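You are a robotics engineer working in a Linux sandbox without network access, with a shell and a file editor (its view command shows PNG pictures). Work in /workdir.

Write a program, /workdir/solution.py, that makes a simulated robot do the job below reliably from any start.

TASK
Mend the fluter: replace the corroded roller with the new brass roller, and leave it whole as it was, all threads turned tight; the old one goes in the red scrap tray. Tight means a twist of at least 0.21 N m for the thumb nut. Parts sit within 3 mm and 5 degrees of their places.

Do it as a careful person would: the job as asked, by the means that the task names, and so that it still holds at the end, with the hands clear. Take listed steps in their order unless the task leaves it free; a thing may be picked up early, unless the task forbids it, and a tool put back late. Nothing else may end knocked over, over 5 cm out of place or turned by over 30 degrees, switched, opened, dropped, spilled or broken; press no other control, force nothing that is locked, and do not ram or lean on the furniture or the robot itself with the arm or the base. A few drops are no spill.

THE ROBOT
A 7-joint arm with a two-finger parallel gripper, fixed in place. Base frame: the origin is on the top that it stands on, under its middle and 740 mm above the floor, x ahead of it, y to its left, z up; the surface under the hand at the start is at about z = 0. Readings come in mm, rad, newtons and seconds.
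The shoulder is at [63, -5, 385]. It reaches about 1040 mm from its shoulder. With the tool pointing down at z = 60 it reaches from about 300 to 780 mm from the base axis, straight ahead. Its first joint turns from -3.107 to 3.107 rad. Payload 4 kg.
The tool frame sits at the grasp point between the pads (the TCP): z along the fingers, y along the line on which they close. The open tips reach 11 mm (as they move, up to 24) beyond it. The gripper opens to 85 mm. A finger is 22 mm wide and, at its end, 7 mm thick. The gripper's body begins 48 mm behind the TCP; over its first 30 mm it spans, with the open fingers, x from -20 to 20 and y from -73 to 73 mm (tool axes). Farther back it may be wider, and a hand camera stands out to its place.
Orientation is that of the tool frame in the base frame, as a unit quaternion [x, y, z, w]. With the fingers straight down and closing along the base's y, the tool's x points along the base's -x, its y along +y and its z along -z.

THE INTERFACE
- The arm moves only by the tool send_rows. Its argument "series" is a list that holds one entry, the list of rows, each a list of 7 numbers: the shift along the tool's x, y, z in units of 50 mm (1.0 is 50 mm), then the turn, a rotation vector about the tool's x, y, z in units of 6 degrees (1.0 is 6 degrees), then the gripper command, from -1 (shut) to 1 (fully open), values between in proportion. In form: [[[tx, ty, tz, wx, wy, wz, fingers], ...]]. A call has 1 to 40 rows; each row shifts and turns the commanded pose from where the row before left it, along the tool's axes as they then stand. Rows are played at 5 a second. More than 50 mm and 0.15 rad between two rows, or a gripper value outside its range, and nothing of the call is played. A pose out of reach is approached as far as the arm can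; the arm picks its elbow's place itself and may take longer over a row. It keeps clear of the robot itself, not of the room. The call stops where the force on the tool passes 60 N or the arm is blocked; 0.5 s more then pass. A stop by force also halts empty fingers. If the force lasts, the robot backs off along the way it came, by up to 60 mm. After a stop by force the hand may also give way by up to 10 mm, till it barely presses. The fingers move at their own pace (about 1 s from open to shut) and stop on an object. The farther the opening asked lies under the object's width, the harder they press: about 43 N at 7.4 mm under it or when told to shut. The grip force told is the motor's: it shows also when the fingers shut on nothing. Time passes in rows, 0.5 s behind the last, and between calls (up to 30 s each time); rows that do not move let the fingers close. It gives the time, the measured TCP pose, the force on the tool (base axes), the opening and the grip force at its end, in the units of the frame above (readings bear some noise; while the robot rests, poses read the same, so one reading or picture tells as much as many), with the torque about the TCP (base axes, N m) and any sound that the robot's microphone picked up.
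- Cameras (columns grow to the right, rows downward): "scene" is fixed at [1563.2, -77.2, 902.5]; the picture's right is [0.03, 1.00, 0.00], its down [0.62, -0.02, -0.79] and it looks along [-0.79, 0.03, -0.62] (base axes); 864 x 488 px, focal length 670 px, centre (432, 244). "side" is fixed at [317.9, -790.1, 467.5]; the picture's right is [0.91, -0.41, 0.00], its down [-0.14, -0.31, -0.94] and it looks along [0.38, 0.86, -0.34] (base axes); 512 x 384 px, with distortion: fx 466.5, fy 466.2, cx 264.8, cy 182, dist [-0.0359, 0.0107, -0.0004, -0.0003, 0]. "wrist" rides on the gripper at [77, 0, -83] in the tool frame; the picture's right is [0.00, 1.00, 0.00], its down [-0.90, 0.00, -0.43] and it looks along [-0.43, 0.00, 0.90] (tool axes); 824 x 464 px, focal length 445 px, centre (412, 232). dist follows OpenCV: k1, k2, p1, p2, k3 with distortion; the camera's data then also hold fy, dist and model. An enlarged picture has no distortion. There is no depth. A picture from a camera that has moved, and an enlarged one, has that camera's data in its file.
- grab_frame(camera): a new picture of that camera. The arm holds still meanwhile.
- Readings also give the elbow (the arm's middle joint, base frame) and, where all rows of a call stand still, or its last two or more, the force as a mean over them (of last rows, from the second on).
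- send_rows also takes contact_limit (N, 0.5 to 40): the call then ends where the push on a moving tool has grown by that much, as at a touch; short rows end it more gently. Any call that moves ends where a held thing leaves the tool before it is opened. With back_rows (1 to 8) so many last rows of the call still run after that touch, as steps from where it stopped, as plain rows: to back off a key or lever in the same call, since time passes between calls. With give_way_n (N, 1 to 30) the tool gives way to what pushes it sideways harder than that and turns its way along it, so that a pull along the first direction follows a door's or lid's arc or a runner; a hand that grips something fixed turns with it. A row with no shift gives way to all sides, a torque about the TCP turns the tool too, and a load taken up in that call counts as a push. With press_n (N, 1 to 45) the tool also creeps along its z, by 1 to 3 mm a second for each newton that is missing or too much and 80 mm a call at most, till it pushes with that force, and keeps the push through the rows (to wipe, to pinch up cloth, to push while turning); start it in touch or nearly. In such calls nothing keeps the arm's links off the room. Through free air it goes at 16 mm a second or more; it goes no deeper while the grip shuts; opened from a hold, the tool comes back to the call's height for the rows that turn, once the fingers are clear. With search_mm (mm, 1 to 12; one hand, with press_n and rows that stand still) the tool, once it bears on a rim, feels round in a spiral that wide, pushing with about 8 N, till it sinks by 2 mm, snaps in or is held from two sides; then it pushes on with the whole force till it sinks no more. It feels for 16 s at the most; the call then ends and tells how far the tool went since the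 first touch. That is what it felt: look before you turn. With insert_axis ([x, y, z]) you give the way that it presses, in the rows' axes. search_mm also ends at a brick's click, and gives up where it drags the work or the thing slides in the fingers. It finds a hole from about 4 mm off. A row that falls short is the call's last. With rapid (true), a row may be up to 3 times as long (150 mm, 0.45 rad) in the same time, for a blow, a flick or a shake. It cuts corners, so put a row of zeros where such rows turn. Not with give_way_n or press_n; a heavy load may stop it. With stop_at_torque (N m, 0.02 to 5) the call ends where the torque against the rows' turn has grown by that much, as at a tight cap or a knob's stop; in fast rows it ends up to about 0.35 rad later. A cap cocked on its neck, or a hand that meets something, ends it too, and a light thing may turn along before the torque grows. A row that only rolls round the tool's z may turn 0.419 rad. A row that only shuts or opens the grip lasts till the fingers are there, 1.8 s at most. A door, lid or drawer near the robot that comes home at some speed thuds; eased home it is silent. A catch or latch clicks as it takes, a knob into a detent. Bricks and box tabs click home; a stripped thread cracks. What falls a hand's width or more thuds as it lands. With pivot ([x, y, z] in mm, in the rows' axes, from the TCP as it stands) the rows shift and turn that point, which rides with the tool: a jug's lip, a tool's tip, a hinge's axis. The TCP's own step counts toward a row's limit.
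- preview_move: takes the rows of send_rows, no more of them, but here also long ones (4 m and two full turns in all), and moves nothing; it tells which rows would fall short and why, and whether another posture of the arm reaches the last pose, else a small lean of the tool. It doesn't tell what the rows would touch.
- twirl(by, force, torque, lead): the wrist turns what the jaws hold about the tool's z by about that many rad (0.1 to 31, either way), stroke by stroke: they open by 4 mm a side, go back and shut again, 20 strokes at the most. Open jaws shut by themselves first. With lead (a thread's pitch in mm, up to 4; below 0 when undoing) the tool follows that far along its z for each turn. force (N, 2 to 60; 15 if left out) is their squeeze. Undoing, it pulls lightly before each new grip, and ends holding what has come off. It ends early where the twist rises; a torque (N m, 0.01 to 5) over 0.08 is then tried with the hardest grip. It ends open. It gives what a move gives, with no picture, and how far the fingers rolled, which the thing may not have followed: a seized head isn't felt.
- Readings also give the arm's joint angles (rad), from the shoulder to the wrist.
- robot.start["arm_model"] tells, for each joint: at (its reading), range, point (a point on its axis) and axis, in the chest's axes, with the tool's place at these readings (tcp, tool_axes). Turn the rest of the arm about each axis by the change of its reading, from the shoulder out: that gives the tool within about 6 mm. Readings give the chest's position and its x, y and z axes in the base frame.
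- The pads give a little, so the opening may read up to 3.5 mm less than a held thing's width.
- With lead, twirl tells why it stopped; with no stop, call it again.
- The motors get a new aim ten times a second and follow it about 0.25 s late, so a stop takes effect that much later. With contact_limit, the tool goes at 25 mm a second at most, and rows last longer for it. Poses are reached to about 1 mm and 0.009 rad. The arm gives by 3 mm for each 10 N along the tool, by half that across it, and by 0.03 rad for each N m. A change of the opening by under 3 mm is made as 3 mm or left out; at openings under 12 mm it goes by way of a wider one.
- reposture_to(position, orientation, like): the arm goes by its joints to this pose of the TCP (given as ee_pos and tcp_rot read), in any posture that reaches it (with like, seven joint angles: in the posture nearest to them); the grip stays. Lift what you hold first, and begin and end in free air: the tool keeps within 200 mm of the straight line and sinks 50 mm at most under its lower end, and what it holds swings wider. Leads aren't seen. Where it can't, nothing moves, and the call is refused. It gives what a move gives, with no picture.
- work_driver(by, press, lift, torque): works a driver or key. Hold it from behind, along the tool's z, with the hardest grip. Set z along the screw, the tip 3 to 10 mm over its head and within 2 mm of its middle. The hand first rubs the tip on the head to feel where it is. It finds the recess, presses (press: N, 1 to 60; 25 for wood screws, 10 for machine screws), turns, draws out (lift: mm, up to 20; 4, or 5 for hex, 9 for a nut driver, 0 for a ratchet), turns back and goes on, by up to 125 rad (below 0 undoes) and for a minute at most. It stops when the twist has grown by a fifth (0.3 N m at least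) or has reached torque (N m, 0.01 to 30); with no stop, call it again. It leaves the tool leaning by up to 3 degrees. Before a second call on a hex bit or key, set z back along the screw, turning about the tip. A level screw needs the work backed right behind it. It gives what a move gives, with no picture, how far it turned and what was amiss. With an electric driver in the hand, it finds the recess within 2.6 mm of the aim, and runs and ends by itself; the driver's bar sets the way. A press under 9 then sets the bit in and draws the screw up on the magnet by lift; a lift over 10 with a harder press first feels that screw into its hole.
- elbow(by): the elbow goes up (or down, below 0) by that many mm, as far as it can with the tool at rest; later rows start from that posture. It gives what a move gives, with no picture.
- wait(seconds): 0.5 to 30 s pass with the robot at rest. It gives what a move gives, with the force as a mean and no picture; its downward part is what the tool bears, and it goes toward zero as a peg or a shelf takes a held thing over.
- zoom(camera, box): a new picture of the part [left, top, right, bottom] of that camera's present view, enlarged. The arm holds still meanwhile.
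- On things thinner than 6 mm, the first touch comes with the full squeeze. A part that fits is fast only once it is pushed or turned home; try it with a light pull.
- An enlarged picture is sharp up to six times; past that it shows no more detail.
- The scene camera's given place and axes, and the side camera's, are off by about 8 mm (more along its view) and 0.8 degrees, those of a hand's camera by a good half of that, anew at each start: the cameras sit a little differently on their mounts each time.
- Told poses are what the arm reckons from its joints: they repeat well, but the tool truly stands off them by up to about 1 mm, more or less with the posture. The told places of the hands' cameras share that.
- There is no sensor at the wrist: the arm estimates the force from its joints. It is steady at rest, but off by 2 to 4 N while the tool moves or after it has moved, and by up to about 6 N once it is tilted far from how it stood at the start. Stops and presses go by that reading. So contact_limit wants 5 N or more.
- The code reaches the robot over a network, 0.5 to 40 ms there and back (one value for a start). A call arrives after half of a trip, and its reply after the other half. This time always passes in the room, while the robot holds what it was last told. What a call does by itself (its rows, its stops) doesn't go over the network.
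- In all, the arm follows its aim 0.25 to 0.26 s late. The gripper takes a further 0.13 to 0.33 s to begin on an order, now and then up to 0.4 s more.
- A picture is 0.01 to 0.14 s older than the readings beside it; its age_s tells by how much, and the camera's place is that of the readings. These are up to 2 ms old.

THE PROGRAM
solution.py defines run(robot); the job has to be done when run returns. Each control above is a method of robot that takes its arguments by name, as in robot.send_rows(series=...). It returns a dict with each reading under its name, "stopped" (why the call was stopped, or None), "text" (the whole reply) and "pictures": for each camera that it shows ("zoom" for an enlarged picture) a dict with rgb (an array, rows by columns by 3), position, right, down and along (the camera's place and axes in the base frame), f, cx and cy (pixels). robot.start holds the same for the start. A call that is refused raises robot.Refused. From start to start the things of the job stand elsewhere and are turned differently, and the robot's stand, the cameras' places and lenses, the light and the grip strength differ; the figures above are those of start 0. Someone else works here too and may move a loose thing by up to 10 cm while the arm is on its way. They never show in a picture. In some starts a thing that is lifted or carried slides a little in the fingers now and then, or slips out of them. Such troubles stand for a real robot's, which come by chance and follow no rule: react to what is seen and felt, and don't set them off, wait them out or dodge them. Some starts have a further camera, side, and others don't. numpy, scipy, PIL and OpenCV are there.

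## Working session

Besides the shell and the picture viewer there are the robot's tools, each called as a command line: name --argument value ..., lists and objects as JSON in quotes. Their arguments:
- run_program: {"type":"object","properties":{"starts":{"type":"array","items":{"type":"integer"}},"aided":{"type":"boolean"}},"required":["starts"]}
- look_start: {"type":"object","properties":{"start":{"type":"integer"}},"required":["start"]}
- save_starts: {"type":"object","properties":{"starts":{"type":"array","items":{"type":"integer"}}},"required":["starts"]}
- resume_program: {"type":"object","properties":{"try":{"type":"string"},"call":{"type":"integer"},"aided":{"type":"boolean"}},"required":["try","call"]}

Start 0 reads:
clock: 0.0
ee_pos: [418.3, 300.2, 311.3]
tcp_rot: [0.0, 1.0, 0.0, 0.0]
ft_force: [0.0, 0.0, 0.1]
ft_torque: [0.0, 0.01, 0.0]
width: 85.2
gripper_force: 0.0
joint angles: [0.555, 0.473, -0.209, 1.569, 0.106, 1.11, 2.353]
elbow: [225.0, 96.1, 759.9]
chest position: [0.1, 0.0, 384.8]
chest axes: [[1.0, 0.0002, 0.0], [-0.0002, 1.0, 0.0], [0.0, 0.0, 1.0]]
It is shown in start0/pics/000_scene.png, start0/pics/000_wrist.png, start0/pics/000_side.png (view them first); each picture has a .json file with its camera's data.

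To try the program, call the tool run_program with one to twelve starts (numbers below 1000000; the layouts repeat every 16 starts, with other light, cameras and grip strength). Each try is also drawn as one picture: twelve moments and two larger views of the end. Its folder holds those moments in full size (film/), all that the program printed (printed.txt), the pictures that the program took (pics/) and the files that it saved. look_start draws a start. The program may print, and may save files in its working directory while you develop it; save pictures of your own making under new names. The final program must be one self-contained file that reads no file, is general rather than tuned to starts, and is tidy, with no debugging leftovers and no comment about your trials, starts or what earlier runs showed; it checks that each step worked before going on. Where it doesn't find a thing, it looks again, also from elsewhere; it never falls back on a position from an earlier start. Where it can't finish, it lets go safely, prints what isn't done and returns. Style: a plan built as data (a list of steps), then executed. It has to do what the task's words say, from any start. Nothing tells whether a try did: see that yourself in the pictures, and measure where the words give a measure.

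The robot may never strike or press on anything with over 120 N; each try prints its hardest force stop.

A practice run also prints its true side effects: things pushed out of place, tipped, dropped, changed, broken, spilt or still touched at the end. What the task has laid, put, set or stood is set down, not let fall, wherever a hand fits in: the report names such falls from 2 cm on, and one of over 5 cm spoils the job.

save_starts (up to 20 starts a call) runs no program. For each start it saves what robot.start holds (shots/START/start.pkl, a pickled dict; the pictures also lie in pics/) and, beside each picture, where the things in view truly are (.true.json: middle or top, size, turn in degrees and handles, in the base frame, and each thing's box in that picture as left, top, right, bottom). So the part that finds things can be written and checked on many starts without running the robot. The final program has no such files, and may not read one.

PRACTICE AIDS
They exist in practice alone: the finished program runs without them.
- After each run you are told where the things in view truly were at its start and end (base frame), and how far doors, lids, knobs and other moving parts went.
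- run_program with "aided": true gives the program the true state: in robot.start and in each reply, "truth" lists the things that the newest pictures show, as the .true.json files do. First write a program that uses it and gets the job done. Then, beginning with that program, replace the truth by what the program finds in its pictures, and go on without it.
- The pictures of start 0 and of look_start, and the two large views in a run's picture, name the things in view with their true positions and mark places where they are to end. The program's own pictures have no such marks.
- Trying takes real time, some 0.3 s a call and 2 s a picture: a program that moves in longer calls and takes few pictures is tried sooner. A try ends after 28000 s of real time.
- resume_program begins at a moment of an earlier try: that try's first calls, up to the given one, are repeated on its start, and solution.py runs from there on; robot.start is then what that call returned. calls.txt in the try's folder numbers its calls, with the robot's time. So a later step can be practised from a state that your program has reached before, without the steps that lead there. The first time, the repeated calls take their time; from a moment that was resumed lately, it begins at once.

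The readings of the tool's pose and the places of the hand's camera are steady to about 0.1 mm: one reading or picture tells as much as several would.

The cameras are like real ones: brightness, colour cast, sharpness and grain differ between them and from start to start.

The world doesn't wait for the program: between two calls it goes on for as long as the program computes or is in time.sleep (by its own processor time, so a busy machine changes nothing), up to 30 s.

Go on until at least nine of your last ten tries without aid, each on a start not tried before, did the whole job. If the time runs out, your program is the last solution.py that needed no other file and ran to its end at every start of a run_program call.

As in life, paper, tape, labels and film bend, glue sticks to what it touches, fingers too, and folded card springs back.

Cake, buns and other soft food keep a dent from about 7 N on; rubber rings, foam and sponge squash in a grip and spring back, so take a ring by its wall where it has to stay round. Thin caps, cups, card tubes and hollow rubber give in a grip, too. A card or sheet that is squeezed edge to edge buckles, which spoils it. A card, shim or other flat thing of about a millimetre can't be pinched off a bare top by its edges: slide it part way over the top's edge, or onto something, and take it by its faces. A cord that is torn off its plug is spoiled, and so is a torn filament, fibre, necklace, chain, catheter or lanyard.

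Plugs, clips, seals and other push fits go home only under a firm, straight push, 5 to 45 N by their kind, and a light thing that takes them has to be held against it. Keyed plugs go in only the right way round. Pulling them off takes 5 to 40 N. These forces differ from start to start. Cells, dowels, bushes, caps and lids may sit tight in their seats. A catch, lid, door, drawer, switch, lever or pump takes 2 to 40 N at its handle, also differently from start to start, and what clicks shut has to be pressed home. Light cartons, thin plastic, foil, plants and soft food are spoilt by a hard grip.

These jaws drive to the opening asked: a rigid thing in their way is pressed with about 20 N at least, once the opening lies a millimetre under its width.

```bash
cd /workdir; ls -laR . | head -50; for f in start0/pics/*.json; do echo $f; cat $f; echo; done; nproc; free -g; python3 -V; pip list 2>/dev/null
```

```text
.:
total 16
drwxr-xr-x  4 agent agent 4096 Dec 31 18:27 .
drwxr-xr-x 22 root  root  4096 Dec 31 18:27 ..
drwxr-xr-x  2 agent agent 4096 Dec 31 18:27 pics
drwxr-xr-x  3 agent agent 4096 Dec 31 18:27 start0

./pics:
total 8
drwxr-xr-x 2 agent agent 4096 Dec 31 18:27 .
drwxr-xr-x 4 agent agent 4096 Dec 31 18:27 ..

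./start0:
total 12
drwxr-xr-x 3 agent agent 4096 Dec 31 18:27 .
drwxr-xr-x 4 agent agent 4096 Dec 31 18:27 ..
drwxr-xr-x 2 agent agent 4096 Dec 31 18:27 pics

./start0/pics:
total 1468
drwxr-xr-x 2 agent agent   4096 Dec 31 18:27 .
drwxr-xr-x 3 agent agent   4096 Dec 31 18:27 ..
-rw-r--r-- 1 agent agent    195 Jan  1  1970 000_scene.json
-rw-r--r-- 1 agent agent 654742 Jan  1  1970 000_scene.png
-rw-r--r-- 1 agent agent    276 Jan  1  1970 000_side.json
-rw-r--r-- 1 agent agent 315068 Jan  1  1970 000_side.png
-rw-r--r-- 1 agent agent    192 Jan  1  1970 000_wrist.json
-rw-r--r-- 1 agent agent 508042 Jan  1  1970 000_wrist.png
start0/pics/000_scene.json
{"position": [1563.2, -77.2, 902.5], "right": [0.0344, 0.9994, 0.0], "down": [0.6172, -0.0213, -0.7865], "along": [-0.7861, 0.0271, -0.6176], "f": 670.4, "cx": 432.0, "cy": 244.0, "age_s": 0.043}
start0/pics/000_side.json
{"position": [317.9, -790.1, 467.5], "right": [0.9142, -0.4052, 0.0], "down": [-0.1396, -0.3149, -0.9388], "along": [0.3804, 0.8583, -0.3445], "f": 466.5, "cx": 264.8, "cy": 182.0, "fy": 466.2, "dist": [-0.0359, 0.0107, -0.0004, -0.0003, 0], "model": "radial", "age_s": 0.037}
start0/pics/000_wrist.json
{"position": [342.0, 299.9, 393.6], "right": [-0.0014, 1.0, 0.0002], "down": [0.9033, 0.0012, 0.4291], "along": [0.4291, 0.0008, -0.9033], "f": 445.1, "cx": 412.0, "cy": 232.0, "age_s": 0.043}
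2
               total        used        free      shared  buff/cache   available
Mem:               3           0           3           0           0           3
Swap:              0           0           0
Python 3.13.15
```

View /workdir/start0/pics/000_scene.png

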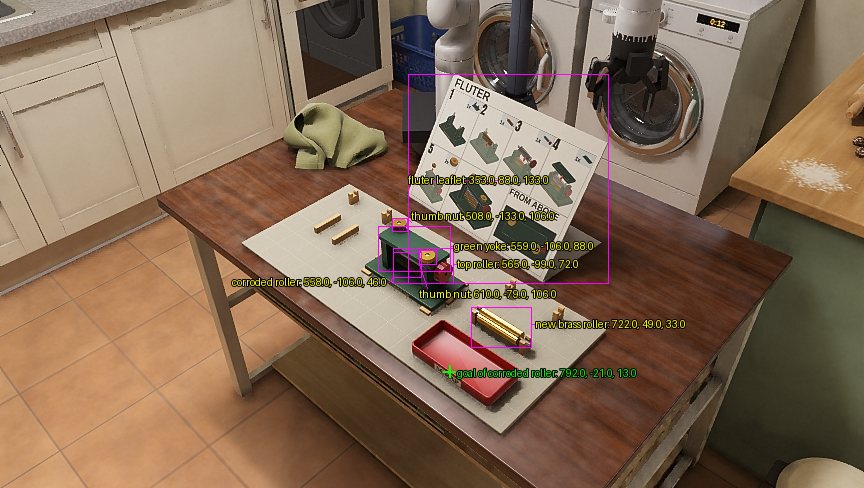

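View /workdir/start0/pics/000_wrist.png

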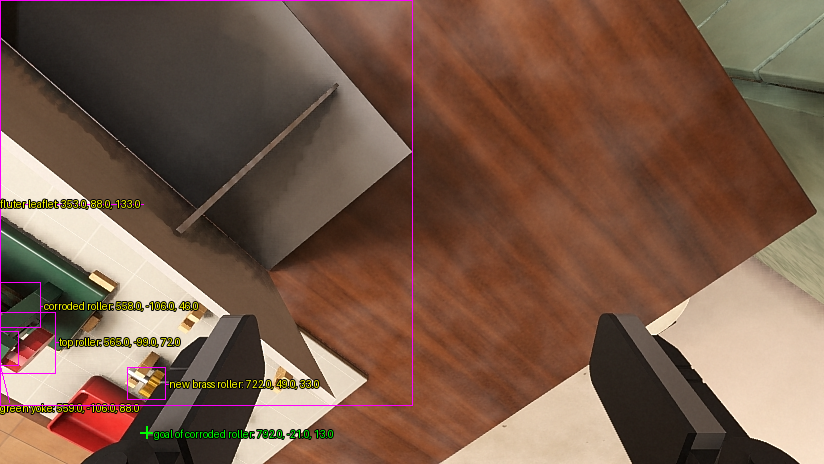

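View /workdir/start0/pics/000_side.png

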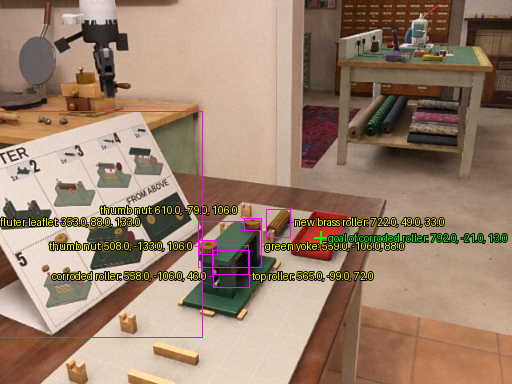

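save_starts --starts '[0,1,2,3,4,5,6,7,8,9,10,11,12,13,14,15]'

```text
shots/0: start.pkl, pics/000_scene.true.json, pics/000_wrist.true.json, pics/000_side.true.json
shots/1: start.pkl, pics/000_scene.true.json, pics/000_wrist.true.json, pics/000_side.true.json
shots/2: start.pkl, pics/000_scene.true.json, pics/000_wrist.true.json, pics/000_side.true.json
shots/3: start.pkl, pics/000_scene.true.json, pics/000_wrist.true.json, pics/000_side.true.json
shots/4: start.pkl, pics/000_scene.true.json, pics/000_wrist.true.json, pics/000_side.true.json
shots/5: start.pkl, pics/000_scene.true.json, pics/000_wrist.true.json, pics/000_side.true.json
shots/6: start.pkl, pics/000_scene.true.json, pics/000_wrist.true.json, pics/000_side.true.json
shots/7: start.pkl, pics/000_scene.true.json, pics/000_wrist.true.json, pics/000_side.true.json
shots/8: start.pkl, pics/000_scene.true.json, pics/000_wrist.true.json, pics/000_side.true.json
shots/9: start.pkl, pics/000_scene.true.json, pics/000_wrist.true.json, pics/000_side.true.json
shots/10: start.pkl, pics/000_scene.true.json, pics/000_wrist.true.json, pics/000_side.true.json
shots/11: start.pkl, pics/000_scene.true.json, pics/000_wrist.true.json, pics/000_side.true.json
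shots/12: start.pkl, pics/000_scene.true.json, pics/000_wrist.true.json, pics/000_side.true.json
shots/13: start.pkl, pics/000_scene.true.json, pics/000_wrist.true.json, pics/000_side.true.json
shots/14: start.pkl, pics/000_scene.true.json, pics/000_wrist.true.json, pics/000_side.true.json
shots/15: start.pkl, pics/000_scene.true.json, pics/000_wrist.true.json, pics/000_side.true.json
```

```bash
cd /workdir; ls -R shots | head -40; python3 -c "
import numpy, scipy, cv2, PIL; print(numpy.__version__, scipy.__version__, cv2.__version__, PIL.__version__)"; python3 -c "import matplotlib" ; cat shots/0/pics/*scene.true.json
```

```text
shots:
0
1
10
11
12
13
14
15
2
3
4
5
6
7
8
9

shots/0:
pics
start.pkl

shots/0/pics:
000_scene.json
000_scene.png
000_scene.true.json
000_side.json
000_side.png
000_side.true.json
000_wrist.json
000_wrist.png
000_wrist.true.json

shots/1:
pics
start.pkl

shots/1/pics:
000_scene.json
000_scene.png
2.3.5 1.16.1 4.12.0 12.3.0
{"time_s": 0.0, "things": [{"name": "new brass roller", "centre": [722.0, 49.0, 33.0], "size": [134.0, 26.0, 26.0], "yaw": 45.0, "tilt": 12, "foot_top_z": [18.0, 48.0], "box": [471, 307, 531, 347]}, {"name": "top roller", "centre": [565.0, -99.0, 72.0], "size": [153.0, 40.0, 40.0], "yaw": 45.0, "tilt": 11, "foot_top_z": [48.0, 95.0], "box": [393, 248, 453, 283]}, {"name": "green yoke", "centre": [559.0, -106.0, 88.0], "size": [144.0, 54.0, 22.0], "yaw": 45.0, "tilt": 0, "foot_top_z": [78.0, 99.0], "box": [378, 226, 450, 271]}, {"name": "thumb nut", "centre": [508.0, -133.0, 106.0], "size": [30.0, 30.0, 14.0], "yaw": 45.0, "tilt": 0, "foot_top_z": [99.0, 113.0], "box": [392, 218, 407, 231]}, {"name": "thumb nut", "centre": [610.0, -79.0, 106.0], "size": [30.0, 30.0, 14.0], "yaw": 45.0, "tilt": 0, "foot_top_z": [99.0, 113.0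], "box": [419, 250, 436, 264]}, {"name": "corroded roller", "centre": [558.0, -106.0, 46.0], "size": [134.0, 26.0, 26.0], "yaw": 45.0, "tilt": 12, "foot_top_z": [31.0, 62.0], "box": [393, 252, 421, 277]}, {"name": "red scrap tray", "top": [792.0, -21.0, 13.0], "size": [172.0, 76.0], "yaw": 45.0}, {"name": "fluter leaflet", "centre": [353.0, 88.0, 133.0], "size": [420.0, 193.0, 265.0], "yaw": 40.0, "tilt": 0, "foot_top_z": [0.0, 265.0], "box": [408, 74, 608, 283]}]}Traceback (most recent call last):
  File "<string>", line 1, in <module>
    import matplotlib
ModuleNotFoundError: No module named 'matplotlib'
```

```bash
cd /workdir; cat > /tmp/a.py <<'E'
import pickle, json, numpy as np, cv2
d=pickle.load(open('shots/0/start.pkl','rb'))
for k,v in d.items():
    if k=='pictures':
        for c,p in v.items(): print(c,{a:(b.shape if a=='rgb' else b) for a,b in p.items()})
    else: print(k,v)
ims=[]
for s in range(16):
    d=pickle.load(open(f'shots/{s}/start.pkl','rb'))
    t=json.load(open(f'shots/{s}/pics/000_scene.true.json'))
    print(s,d['ee_pos'],d['tcp_rot'],list(d['pictures']),d['pictures']['scene']['position'],d['pictures']['scene']['f'],d['pictures']['wrist']['f'], d.get('chest_position'))
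    for x in t['things']: print('    ',x['name'],x.get('centre',x.get('top')),x['size'],x['yaw'],x.get('tilt'),x.get('foot_top_z'))
    ims.append(d['pictures']['scene']['rgb'])
for k in range(4):
    m=np.vstack([np.hstack(ims[4*k:4*k+2]),np.hstack(ims[4*k+2:4*k+4])])
    cv2.imwrite(f'/tmp/m{k}.png',m[...,::-1])
E
python3 /tmp/a.py
```

```text
stopped None
text clock: 0.0
ee_pos: [418.3, 300.2, 311.3]
tcp_rot: [0.0, 1.0, 0.0, 0.0]
ft_force: [0.0, 0.0, 0.1]
ft_torque: [0.0, 0.01, 0.0]
width: 85.2
gripper_force: 0.0
joint angles: [0.555, 0.473, -0.209, 1.569, 0.106, 1.11, 2.353]
elbow: [225.0, 96.1, 759.9]
chest position: [0.1, 0.0, 384.8]
chest axes: [[1.0, 0.0002, 0.0], [-0.0002, 1.0, 0.0], [0.0, 0.0, 1.0]]
clock 0.0
ee_pos [418.3, 300.2, 311.3]
tcp_rot [0.0, 1.0, 0.0, 0.0]
ft_force [0.0, 0.0, 0.1]
ft_torque [0.0, 0.01, 0.0]
width 85.2
gripper_force 0.0
joint angles [0.555, 0.473, -0.209, 1.569, 0.106, 1.11, 2.353]
elbow [225.0, 96.1, 759.9]
chest position [0.1, 0.0, 384.8]
chest axes [[1.0, 0.0002, 0.0], [-0.0002, 1.0, 0.0], [0.0, 0.0, 1.0]]
scene {'position': array([1563.2,  -77.2,  902.5]), 'right': array([0.0344, 0.9994, 0.    ]), 'down': array([ 0.6172, -0.0213, -0.7865]), 'along': array([-0.7861,  0.0271, -0.6176]), 'f': 670.4, 'cx': 432.0, 'cy': 244.0, 'age_s': 0.043, 'rgb': (488, 864, 3)}
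wrist {'position': array([342. , 299.9, 393.6]), 'right': array([-1.4e-03,  1.0e+00,  2.0e-04]), 'down': array([0.9033, 0.0012, 0.4291]), 'along': array([ 4.291e-01,  8.000e-04, -9.033e-01]), 'f': 445.1, 'cx': 412.0, 'cy': 232.0, 'age_s': 0.043, 'rgb': (464, 824, 3)}
side {'position': array([ 317.9, -790.1,  467.5]), 'right': array([ 0.9142, -0.4052,  0.    ]), 'down': array([-0.1396, -0.3149, -0.9388]), 'along': array([ 0.3804,  0.8583, -0.3445]), 'f': 466.5, 'cx': 264.8, 'cy': 182.0, 'fy': 466.2, 'dist': array([-0.0359,  0.0107, -0.0004, -0.0003,  0.    ]), 'model': 'radial', 'age_s': 0.037, 'rgb': (384, 512, 3)}
arm_model {'at': [0.55449, 0.47316, -0.20996, 1.56992, 0.10612, 1.11073, 2.35288], 'range': [[-3.05433, 3.05433], [-2.19911, 2.19911], [-3.05433, 3.05433], [0.03491, 2.53073], [-3.05433, 3.05433], [-2.04204, 2.04204], [-3.05433, 3.05433]], 'point': [[60.0, 0.0, -128.3], [62.8, -4.6, 0.0], [147.7, 40.5, 187.3], [224.9, 95.6, 375.2], [352.1, 232.8, 283.1], [418.8, 300.3, 235.9], [418.6, 300.3, 68.5]], 'axis': [[0.0, 0.0, 1.0], [-0.5265, 0.8502, 0.0], [-0.3874, -0.2399, -0.8901], [-0.6726, 0.7339, 0.0949], [-0.6309, -0.6357, 0.4448], [-0.7098, 0.7044, 0.0], [0.0007, 0.0006, 1.0]], 'slides': [False, False, False, False, False, False, False], 'tcp': [418.5, 300.2, -73.6], 'tool_axes': [[-1.0, -0.0005, 0.0007], [-0.0005, 1.0, -0.0006], [-0.0007, -0.0006, -1.0]]}
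0 [418.3, 300.2, 311.3] [0.0, 1.0, 0.0, 0.0] ['scene', 'wrist', 'side'] [1563.2  -77.2  902.5] 670.4 445.1 None
     new brass roller [722.0, 49.0, 33.0] [134.0, 26.0, 26.0] 45.0 12 [18.0, 48.0]
     top roller [565.0, -99.0, 72.0] [153.0, 40.0, 40.0] 45.0 11 [48.0, 95.0]
     green yoke [559.0, -106.0, 88.0] [144.0, 54.0, 22.0] 45.0 0 [78.0, 99.0]
     thumb nut [508.0, -133.0, 106.0] [30.0, 30.0, 14.0] 45.0 0 [99.0, 113.0]
     thumb nut [610.0, -79.0, 106.0] [30.0, 30.0, 14.0] 45.0 0 [99.0, 113.0]
     corroded roller [558.0, -106.0, 46.0] [134.0, 26.0, 26.0] 45.0 12 [31.0, 62.0]
     red scrap tray [792.0, -21.0, 13.0] [172.0, 76.0] 45.0 None None
     fluter leaflet [353.0, 88.0, 133.0] [420.0, 193.0, 265.0] 40.0 0 [0.0, 265.0]
1 [172.8, 515.0, 279.6] [0.0, 1.0, 0.0, 0.0] ['scene', 'wrist', 'side'] [ 999.8 -392.3  868.7] 670.4 445.1 None
     new brass roller [476.0, 545.0, 33.0] [134.0, 26.0, 26.0] 90.0 12 [18.0, 48.0]
     top roller [469.0, 329.0, 72.0] [153.0, 40.0, 40.0] 90.0 11 [48.0, 95.0]
     green yoke [470.0, 320.0, 88.0] [144.0, 54.0, 22.0] 90.0 0 [78.0, 99.0]
     thumb nut [453.0, 265.0, 106.0] [30.0, 30.0, 14.0] 90.0 0 [99.0, 113.0]
     thumb nut [487.0, 375.0, 106.0] [30.0, 30.0, 14.0] 90.0 0 [99.0, 113.0]
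     corroded roller [470.0, 320.0, 46.0] [134.0, 26.0, 26.0] 90.0 12 [31.0, 62.0]
     red scrap tray [575.0, 545.0, 13.0] [172.0, 76.0] 90.0 None None
     fluter leaflet [186.0, 332.0, 133.0] [420.0, 193.0, 265.0] 95.0 0 [0.0, 265.0]
     fluter frame [470.0, 320.0, 60.0] [190.0, 100.0, 102.0] 90.0 0 [9.0, 111.0]
2 [452.9, 300.0, 377.9] [0.0, 1.0, 0.0, 0.0] ['scene', 'wrist', 'side'] [1011.1 1053.7 1060.3] 670.4 445.1 None
     new brass roller [476.0, 545.0, 33.0] [134.0, 26.0, 26.0] 90.0 12 [18.0, 48.0]
     top roller [469.0, 329.0, 72.0] [153.0, 40.0, 40.0] 90.0 11 [48.0, 95.0]
     green yoke [470.0, 320.0, 88.0] [144.0, 54.0, 22.0] 90.0 0 [78.0, 99.0]
     thumb nut [453.0, 265.0, 106.0] [30.0, 30.0, 14.0] 90.0 0 [99.0, 113.0]
     thumb nut [487.0, 375.0, 106.0] [30.0, 30.0, 14.0] 90.0 0 [99.0, 113.0]
     corroded roller [470.0, 320.0, 46.0] [134.0, 26.0, 26.0] 90.0 12 [31.0, 62.0]
     red scrap tray [575.0, 545.0, 13.0] [172.0, 76.0] 90.0 None None
     fluter frame [470.0, 320.0, 60.0] [190.0, 100.0, 102.0] 90.0 0 [9.0, 111.0]
     fluter work board [485.0, 320.0, 20.0] [720.0, 310.0, 40.0] 90.0 0 [0.0, 40.0]
     fluter leaflet [212.0, 329.0, 133.0] [420.0, 193.0, 265.0] 91.0 0 [0.0, 265.0]
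3 [537.9, -78.4, 289.0] [0.0, 1.0, 0.0, 0.001] ['scene', 'wrist', 'side'] [388.8 841.  485.1] 670.4 445.1 None
     new brass roller [375.0, 156.0, 33.0] [134.0, 26.0, 26.0] 135.0 12 [18.0, 48.0]
     top roller [523.0, -1.0, 72.0] [153.0, 40.0, 40.0] 135.0 11 [48.0, 95.0]
     green yoke [530.0, -7.0, 88.0] [144.0, 54.0, 22.0] 135.0 0 [78.0, 99.0]
     thumb nut [557.0, -58.0, 106.0] [30.0, 30.0, 14.0] 135.0 0 [99.0, 113.0]
     thumb nut [503.0, 44.0, 106.0] [30.0, 30.0, 14.0] 135.0 0 [99.0, 113.0]
     corroded roller [530.0, -7.0, 46.0] [134.0, 26.0, 26.0] 135.0 12 [31.0, 62.0]
     red scrap tray [487.0, 200.0, 13.0] [172.0, 76.0] 131.0 None None
     fluter frame [530.0, -7.0, 60.0] [190.0, 100.0, 102.0] 135.0 0 [9.0, 111.0]
     fluter work board [541.0, 4.0, 20.0] [720.0, 310.0, 40.0] 135.0 0 [0.0, 40.0]
     fluter leaflet [360.0, -240.0, 133.0] [420.0, 193.0, 265.0] 142.0 0 [0.0, 265.0]
     red scrap tray [487.0, 200.0, 22.0] [180.0, 85.0, 26.0] 131.0 0 [9.0, 35.0]
4 [336.1, 411.2, 268.7] [0.0, 1.0, 0.0, 0.0] ['scene', 'wrist', 'side'] [958.4 -41.6 766.3] 670.4 445.1 None
     new brass roller [476.0, 545.0, 33.0] [134.0, 26.0, 26.0] 90.0 12 [18.0, 48.0]
     top roller [469.0, 329.0, 72.0] [153.0, 40.0, 40.0] 90.0 11 [48.0, 95.0]
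     green yoke [470.0, 320.0, 88.0] [144.0, 54.0, 22.0] 90.0 0 [78.0, 99.0]
     thumb nut [453.0, 265.0, 106.0] [30.0, 30.0, 14.0] 90.0 0 [99.0, 113.0]
     thumb nut [487.0, 375.0, 106.0] [30.0, 30.0, 14.0] 90.0 0 [99.0, 113.0]
     corroded roller [470.0, 320.0, 46.0] [134.0, 26.0, 26.0] 90.0 12 [31.0, 62.0]
     red scrap tray [583.0, 410.0, 13.0] [172.0, 76.0] 89.0 None None
     fluter leaflet [197.0, 302.0, 133.0] [420.0, 193.0, 265.0] 94.0 0 [0.0, 265.0]
     fluter frame [470.0, 320.0, 60.0] [190.0, 100.0, 102.0] 90.0 0 [9.0, 111.0]
     fluter work board [485.0, 320.0, 20.0] [720.0, 310.0, 40.0] 90.0 0 [0.0, 40.0]
     red scrap tray [583.0, 410.0, 22.0] [180.0, 85.0, 26.0] 89.0 0 [9.0, 35.0]
5 [383.8, 384.4, 329.1] [0.0, 1.0, 0.001, 0.0] ['scene', 'wrist', 'side'] [1168.1 1024.6  990.5] 670.4 445.1 None
     new brass roller [476.0, 545.0, 33.0] [134.0, 26.0, 26.0] 90.0 12 [18.0, 48.0]
     top roller [469.0, 329.0, 72.0] [153.0, 40.0, 40.0] 90.0 11 [48.0, 95.0]
     green yoke [470.0, 320.0, 88.0] [144.0, 54.0, 22.0] 90.0 0 [78.0, 99.0]
     thumb nut [453.0, 265.0, 106.0] [30.0, 30.0, 14.0] 90.0 0 [99.0, 113.0]
     thumb nut [487.0, 375.0, 106.0] [30.0, 30.0, 14.0] 90.0 0 [99.0, 113.0]
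     corroded roller [470.0, 320.0, 46.0] [134.0, 26.0, 26.0] 90.0 12 [31.0, 62.0]
     red scrap tray [575.0, 545.0, 13.0] [172.0, 76.0] 90.0 None None
     fluter leaflet [197.0, 321.0, 133.0] [420.0, 193.0, 265.0] 88.0 0 [0.0, 265.0]
     fluter frame [470.0, 320.0, 60.0] [190.0, 100.0, 102.0] 90.0 0 [9.0, 111.0]
     fluter work board [485.0, 320.0, 20.0] [720.0, 310.0, 40.0] 90.0 0 [0.0, 40.0]
     red scrap tray [575.0, 545.0, 22.0] [180.0, 85.0, 26.0] 90.0 0 [9.0, 35.0]
6 [190.5, 474.0, 312.1] [0.0, 1.0, 0.001, 0.0] ['scene', 'wrist', 'side'] [1012.3  -49.7  613.7] 670.4 445.1 None
     new brass roller [476.0, 545.0, 33.0] [134.0, 26.0, 26.0] 90.0 12 [18.0, 48.0]
     top roller [469.0, 329.0, 72.0] [153.0, 40.0, 40.0] 90.0 11 [48.0, 95.0]
     green yoke [470.0, 320.0, 88.0] [144.0, 54.0, 22.0] 90.0 0 [78.0, 99.0]
     thumb nut [453.0, 265.0, 106.0] [30.0, 30.0, 14.0] 90.0 0 [99.0, 113.0]
     thumb nut [487.0, 375.0, 106.0] [30.0, 30.0, 14.0] 90.0 0 [99.0, 113.0]
     corroded roller [470.0, 320.0, 46.0] [134.0, 26.0, 26.0] 90.0 12 [31.0, 62.0]
     red scrap tray [575.0, 545.0, 13.0] [172.0, 76.0] 90.0 None None
     fluter leaflet [189.0, 339.0, 133.0] [420.0, 193.0, 265.0] 96.0 0 [0.0, 265.0]
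     fluter frame [470.0, 320.0, 60.0] [190.0, 100.0, 102.0] 90.0 0 [9.0, 111.0]
7 [470.2, 46.6, 341.2] [0.0, 1.0, 0.0, 0.0] ['scene', 'wrist', 'side'] [1691.7  -32.1  791.5] 670.4 445.1 None
     new brass roller [722.0, 49.0, 33.0] [134.0, 26.0, 26.0] 45.0 12 [18.0, 48.0]
     top roller [565.0, -99.0, 72.0] [153.0, 40.0, 40.0] 45.0 11 [48.0, 95.0]
     green yoke [559.0, -106.0, 88.0] [144.0, 54.0, 22.0] 45.0 0 [78.0, 99.0]
     thumb nut [508.0, -133.0, 106.0] [30.0, 30.0, 14.0] 45.0 0 [99.0, 113.0]
     thumb nut [610.0, -79.0, 106.0] [30.0, 30.0, 14.0] 45.0 0 [99.0, 113.0]
     corroded roller [558.0, -106.0, 46.0] [134.0, 26.0, 26.0] 45.0 12 [31.0, 62.0]
     red scrap tray [792.0, -21.0, 13.0] [172.0, 76.0] 45.0 None None
     fluter leaflet [359.0, 70.0, 133.0] [420.0, 193.0, 265.0] 43.0 0 [0.0, 265.0]
     fluter frame [559.0, -106.0, 60.0] [190.0, 100.0, 102.0] 45.0 0 [9.0, 111.0]
     fluter work board [569.0, -117.0, 20.0] [720.0, 310.0, 40.0] 45.0 0 [0.0, 40.0]
8 [461.4, -200.5, 377.8] [0.0, 1.0, 0.0, 0.0] ['scene', 'wrist', 'side'] [ 627.6 -744.8  702.8] 670.4 445.1 None
     new brass roller [722.0, 49.0, 33.0] [134.0, 26.0, 26.0] 45.0 12 [18.0, 48.0]
     top roller [565.0, -99.0, 72.0] [153.0, 40.0, 40.0] 45.0 11 [48.0, 95.0]
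     green yoke [559.0, -106.0, 88.0] [144.0, 54.0, 22.0] 45.0 0 [78.0, 99.0]
     thumb nut [508.0, -133.0, 106.0] [30.0, 30.0, 14.0] 45.0 0 [99.0, 113.0]
     thumb nut [610.0, -79.0, 106.0] [30.0, 30.0, 14.0] 45.0 0 [99.0, 113.0]
     corroded roller [558.0, -106.0, 46.0] [134.0, 26.0, 26.0] 45.0 12 [31.0, 62.0]
     red scrap tray [792.0, -21.0, 13.0] [172.0, 76.0] 45.0 None None
     fluter frame [559.0, -106.0, 60.0] [190.0, 100.0, 102.0] 45.0 0 [9.0, 111.0]
     fluter work board [569.0, -117.0, 20.0] [720.0, 310.0, 40.0] 45.0 0 [0.0, 40.0]
     fluter leaflet [353.0, 113.0, 133.0] [420.0, 193.0, 265.0] 48.0 0 [0.0, 265.0]
9 [525.8, 47.0, 340.6] [0.0, 1.0, 0.0, 0.0] ['scene', 'wrist', 'side'] [430.7 896.  627.7] 653.4 445.1 None
     new brass roller [375.0, 227.0, 33.0] [134.0, 26.0, 26.0] 135.0 12 [18.0, 48.0]
     top roller [523.0, 70.0, 72.0] [153.0, 40.0, 40.0] 135.0 11 [48.0, 95.0]
     green yoke [530.0, 64.0, 88.0] [144.0, 54.0, 22.0] 135.0 0 [78.0, 99.0]
     thumb nut [557.0, 13.0, 106.0] [30.0, 30.0, 14.0] 135.0 0 [99.0, 113.0]
     thumb nut [503.0, 115.0, 106.0] [30.0, 30.0, 14.0] 135.0 0 [99.0, 113.0]
     corroded roller [530.0, 63.0, 46.0] [134.0, 26.0, 26.0] 135.0 12 [31.0, 62.0]
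     red scrap tray [432.0, 305.0, 13.0] [172.0, 76.0] -54.0 None None
     fluter frame [530.0, 64.0, 60.0] [190.0, 100.0, 102.0] 135.0 0 [9.0, 111.0]
     fluter work board [541.0, 74.0, 20.0] [720.0, 310.0, 40.0] 135.0 0 [0.0, 40.0]
     fluter leaflet [353.0, -177.0, 133.0] [420.0, 193.0, 265.0] 129.0 0 [0.0, 265.0]
     red scrap tray [432.0, 305.0, 22.0] [180.0, 85.0, 26.0] -54.0 0 [9.0, 35.0]
10 [526.3, -147.4, 286.7] [0.0, 1.0, 0.0, 0.0] ['scene', 'wrist', 'side'] [588.5 747.4 707.9] 661.8 445.1 None
     new brass roller [446.0, 156.0, 33.0] [134.0, 26.0, 26.0] 135.0 12 [18.0, 48.0]
     top roller [594.0, -1.0, 72.0] [153.0, 40.0, 40.0] 135.0 11 [48.0, 95.0]
     green yoke [601.0, -7.0, 88.0] [144.0, 54.0, 22.0] 135.0 0 [78.0, 99.0]
     thumb nut [628.0, -58.0, 106.0] [30.0, 30.0, 14.0] 135.0 0 [99.0, 113.0]
     thumb nut [574.0, 44.0, 106.0] [30.0, 30.0, 14.0] 135.0 0 [99.0, 113.0]
     corroded roller [601.0, -7.0, 46.0] [134.0, 26.0, 26.0] 135.0 12 [31.0, 62.0]
     red scrap tray [522.0, 210.0, 13.0] [172.0, 76.0] 121.0 None None
     fluter leaflet [479.0, -261.0, 133.0] [420.0, 193.0, 265.0] 137.0 0 [0.0, 265.0]
     fluter frame [601.0, -7.0, 60.0] [190.0, 100.0, 102.0] 135.0 0 [9.0, 111.0]
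     fluter work board [612.0, 4.0, 20.0] [720.0, 310.0, 40.0] 135.0 0 [0.0, 40.0]
     red scrap tray [522.0, 210.0, 22.0] [180.0, 85.0, 26.0] 121.0 0 [9.0, 35.0]
11 [116.7, 444.4, 289.5] [0.0, 1.0, 0.0, 0.0] ['scene', 'wrist', 'side'] [856.9 -79.5 752. ] 670.4 445.1 None
     new brass roller [476.0, 545.0, 33.0] [134.0, 26.0, 26.0] 90.0 12 [18.0, 48.0]
     top roller [469.0, 329.0, 72.0] [153.0, 40.0, 40.0] 90.0 11 [48.0, 95.0]
     green yoke [470.0, 320.0, 88.0] [144.0, 54.0, 22.0] 90.0 0 [78.0, 99.0]
     thumb nut [453.0, 265.0, 106.0] [30.0, 30.0, 14.0] 90.0 0 [99.0, 113.0]
     thumb nut [487.0, 375.0, 106.0] [30.0, 30.0, 14.0] 90.0 0 [99.0, 113.0]
     corroded roller [470.0, 320.0, 46.0] [134.0, 26.0, 26.0] 90.0 12 [31.0, 62.0]
     red scrap tray [575.0, 545.0, 13.0] [172.0, 76.0] 90.0 None None
     fluter leaflet [173.0, 337.0, 133.0] [420.0, 193.0, 265.0] 102.0 0 [0.0, 265.0]
12 [540.6, -57.5, 325.3] [0.0, 1.0, 0.0, 0.0] ['scene', 'wrist', 'side'] [1342.1  -31.8  694.4] 655.6 445.1 None
     new brass roller [722.0, 49.0, 33.0] [134.0, 26.0, 26.0] 45.0 12 [18.0, 48.0]
     top roller [565.0, -99.0, 72.0] [153.0, 40.0, 40.0] 45.0 11 [48.0, 95.0]
     green yoke [559.0, -106.0, 88.0] [144.0, 54.0, 22.0] 45.0 0 [78.0, 99.0]
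     thumb nut [508.0, -133.0, 106.0] [30.0, 30.0, 14.0] 45.0 0 [99.0, 113.0]
     thumb nut [610.0, -79.0, 106.0] [30.0, 30.0, 14.0] 45.0 0 [99.0, 113.0]
     corroded roller [558.0, -106.0, 46.0] [134.0, 26.0, 26.0] 45.0 12 [31.0, 62.0]
     red scrap tray [792.0, -21.0, 13.0] [172.0, 76.0] 45.0 None None
     fluter frame [559.0, -106.0, 60.0] [190.0, 100.0, 102.0] 45.0 0 [9.0, 111.0]
     fluter work board [569.0, -117.0, 20.0] [720.0, 310.0, 40.0] 45.0 0 [0.0, 40.0]
     fluter leaflet [344.0, 122.0, 133.0] [420.0, 193.0, 265.0] 42.0 0 [0.0, 265.0]
     red scrap tray [792.0, -21.0, 22.0] [180.0, 85.0, 26.0] 45.0 0 [9.0, 35.0]
13 [314.0, 443.2, 276.7] [0.0, 1.0, 0.0, 0.0] ['scene', 'wrist', 'side'] [1243.6 1145.4  783.9] 670.4 445.1 None
     new brass roller [476.0, 545.0, 33.0] [134.0, 26.0, 26.0] 90.0 12 [18.0, 48.0]
     top roller [469.0, 329.0, 72.0] [153.0, 40.0, 40.0] 90.0 11 [48.0, 95.0]
     green yoke [470.0, 320.0, 88.0] [144.0, 54.0, 22.0] 90.0 0 [78.0, 99.0]
     thumb nut [453.0, 265.0, 106.0] [30.0, 30.0, 14.0] 90.0 0 [99.0, 113.0]
     thumb nut [487.0, 375.0, 106.0] [30.0, 30.0, 14.0] 90.0 0 [99.0, 113.0]
     corroded roller [470.0, 320.0, 46.0] [134.0, 26.0, 26.0] 90.0 12 [31.0, 62.0]
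     red scrap tray [575.0, 545.0, 13.0] [172.0, 76.0] 90.0 None None
     fluter leaflet [200.0, 287.0, 133.0] [420.0, 193.0, 265.0] 92.0 0 [0.0, 265.0]
     fluter frame [470.0, 320.0, 60.0] [190.0, 100.0, 102.0] 90.0 0 [9.0, 111.0]
     fluter work board [485.0, 320.0, 20.0] [720.0, 310.0, 40.0] 90.0 0 [0.0, 40.0]
     red scrap tray [575.0, 545.0, 22.0] [180.0, 85.0, 26.0] 90.0 0 [9.0, 35.0]
14 [517.6, 165.0, 318.5] [0.0, 1.0, -0.001, 0.0] ['scene', 'wrist', 'side'] [1345.9  -87.7  639.6] 646.7 445.1 None
     new brass roller [722.0, 49.0, 33.0] [134.0, 26.0, 26.0] 45.0 12 [18.0, 48.0]
     top roller [565.0, -99.0, 72.0] [153.0, 40.0, 40.0] 45.0 11 [48.0, 95.0]
     green yoke [559.0, -106.0, 88.0] [144.0, 54.0, 22.0] 45.0 0 [78.0, 99.0]
     thumb nut [508.0, -133.0, 106.0] [30.0, 30.0, 14.0] 45.0 0 [99.0, 113.0]
     thumb nut [610.0, -79.0, 106.0] [30.0, 30.0, 14.0] 45.0 0 [99.0, 113.0]
     corroded roller [558.0, -106.0, 46.0] [134.0, 26.0, 26.0] 45.0 12 [31.0, 62.0]
     red scrap tray [798.0, -5.0, 13.0] [172.0, 76.0] 48.0 None None
     fluter leaflet [359.0, 70.0, 133.0] [420.0, 193.0, 265.0] 45.0 0 [0.0, 265.0]
     fluter frame [559.0, -106.0, 60.0] [190.0, 100.0, 102.0] 45.0 0 [9.0, 111.0]
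     fluter work board [569.0, -117.0, 20.0] [720.0, 310.0, 40.0] 45.0 0 [0.0, 40.0]
     red scrap tray [798.0, -5.0, 22.0] [180.0, 85.0, 26.0] 48.0 0 [9.0, 35.0]
15 [456.0, 219.6, 309.6] [0.0, 1.0, 0.0, 0.0] ['scene', 'wrist', 'side'] [1041.6 -234.  1097.2] 670.4 445.1 None
     new brass roller [476.0, 545.0, 33.0] [134.0, 26.0, 26.0] 90.0 12 [18.0, 48.0]
     top roller [469.0, 329.0, 72.0] [153.0, 40.0, 40.0] 90.0 11 [48.0, 95.0]
     green yoke [470.0, 320.0, 88.0] [144.0, 54.0, 22.0] 90.0 0 [78.0, 99.0]
     thumb nut [453.0, 265.0, 106.0] [30.0, 30.0, 14.0] 90.0 0 [99.0, 113.0]
     thumb nut [487.0, 375.0, 106.0] [30.0, 30.0, 14.0] 90.0 0 [99.0, 113.0]
     corroded roller [470.0, 320.0, 46.0] [134.0, 26.0, 26.0] 90.0 12 [31.0, 62.0]
     red scrap tray [575.0, 545.0, 13.0] [172.0, 76.0] 90.0 None None
     fluter frame [470.0, 320.0, 60.0] [190.0, 100.0, 102.0] 90.0 0 [9.0, 111.0]
     fluter work board [485.0, 320.0, 20.0] [720.0, 310.0, 40.0] 90.0 0 [0.0, 40.0]
     fluter leaflet [203.0, 278.0, 133.0] [420.0, 193.0, 265.0] 88.0 0 [0.0, 265.0]
```

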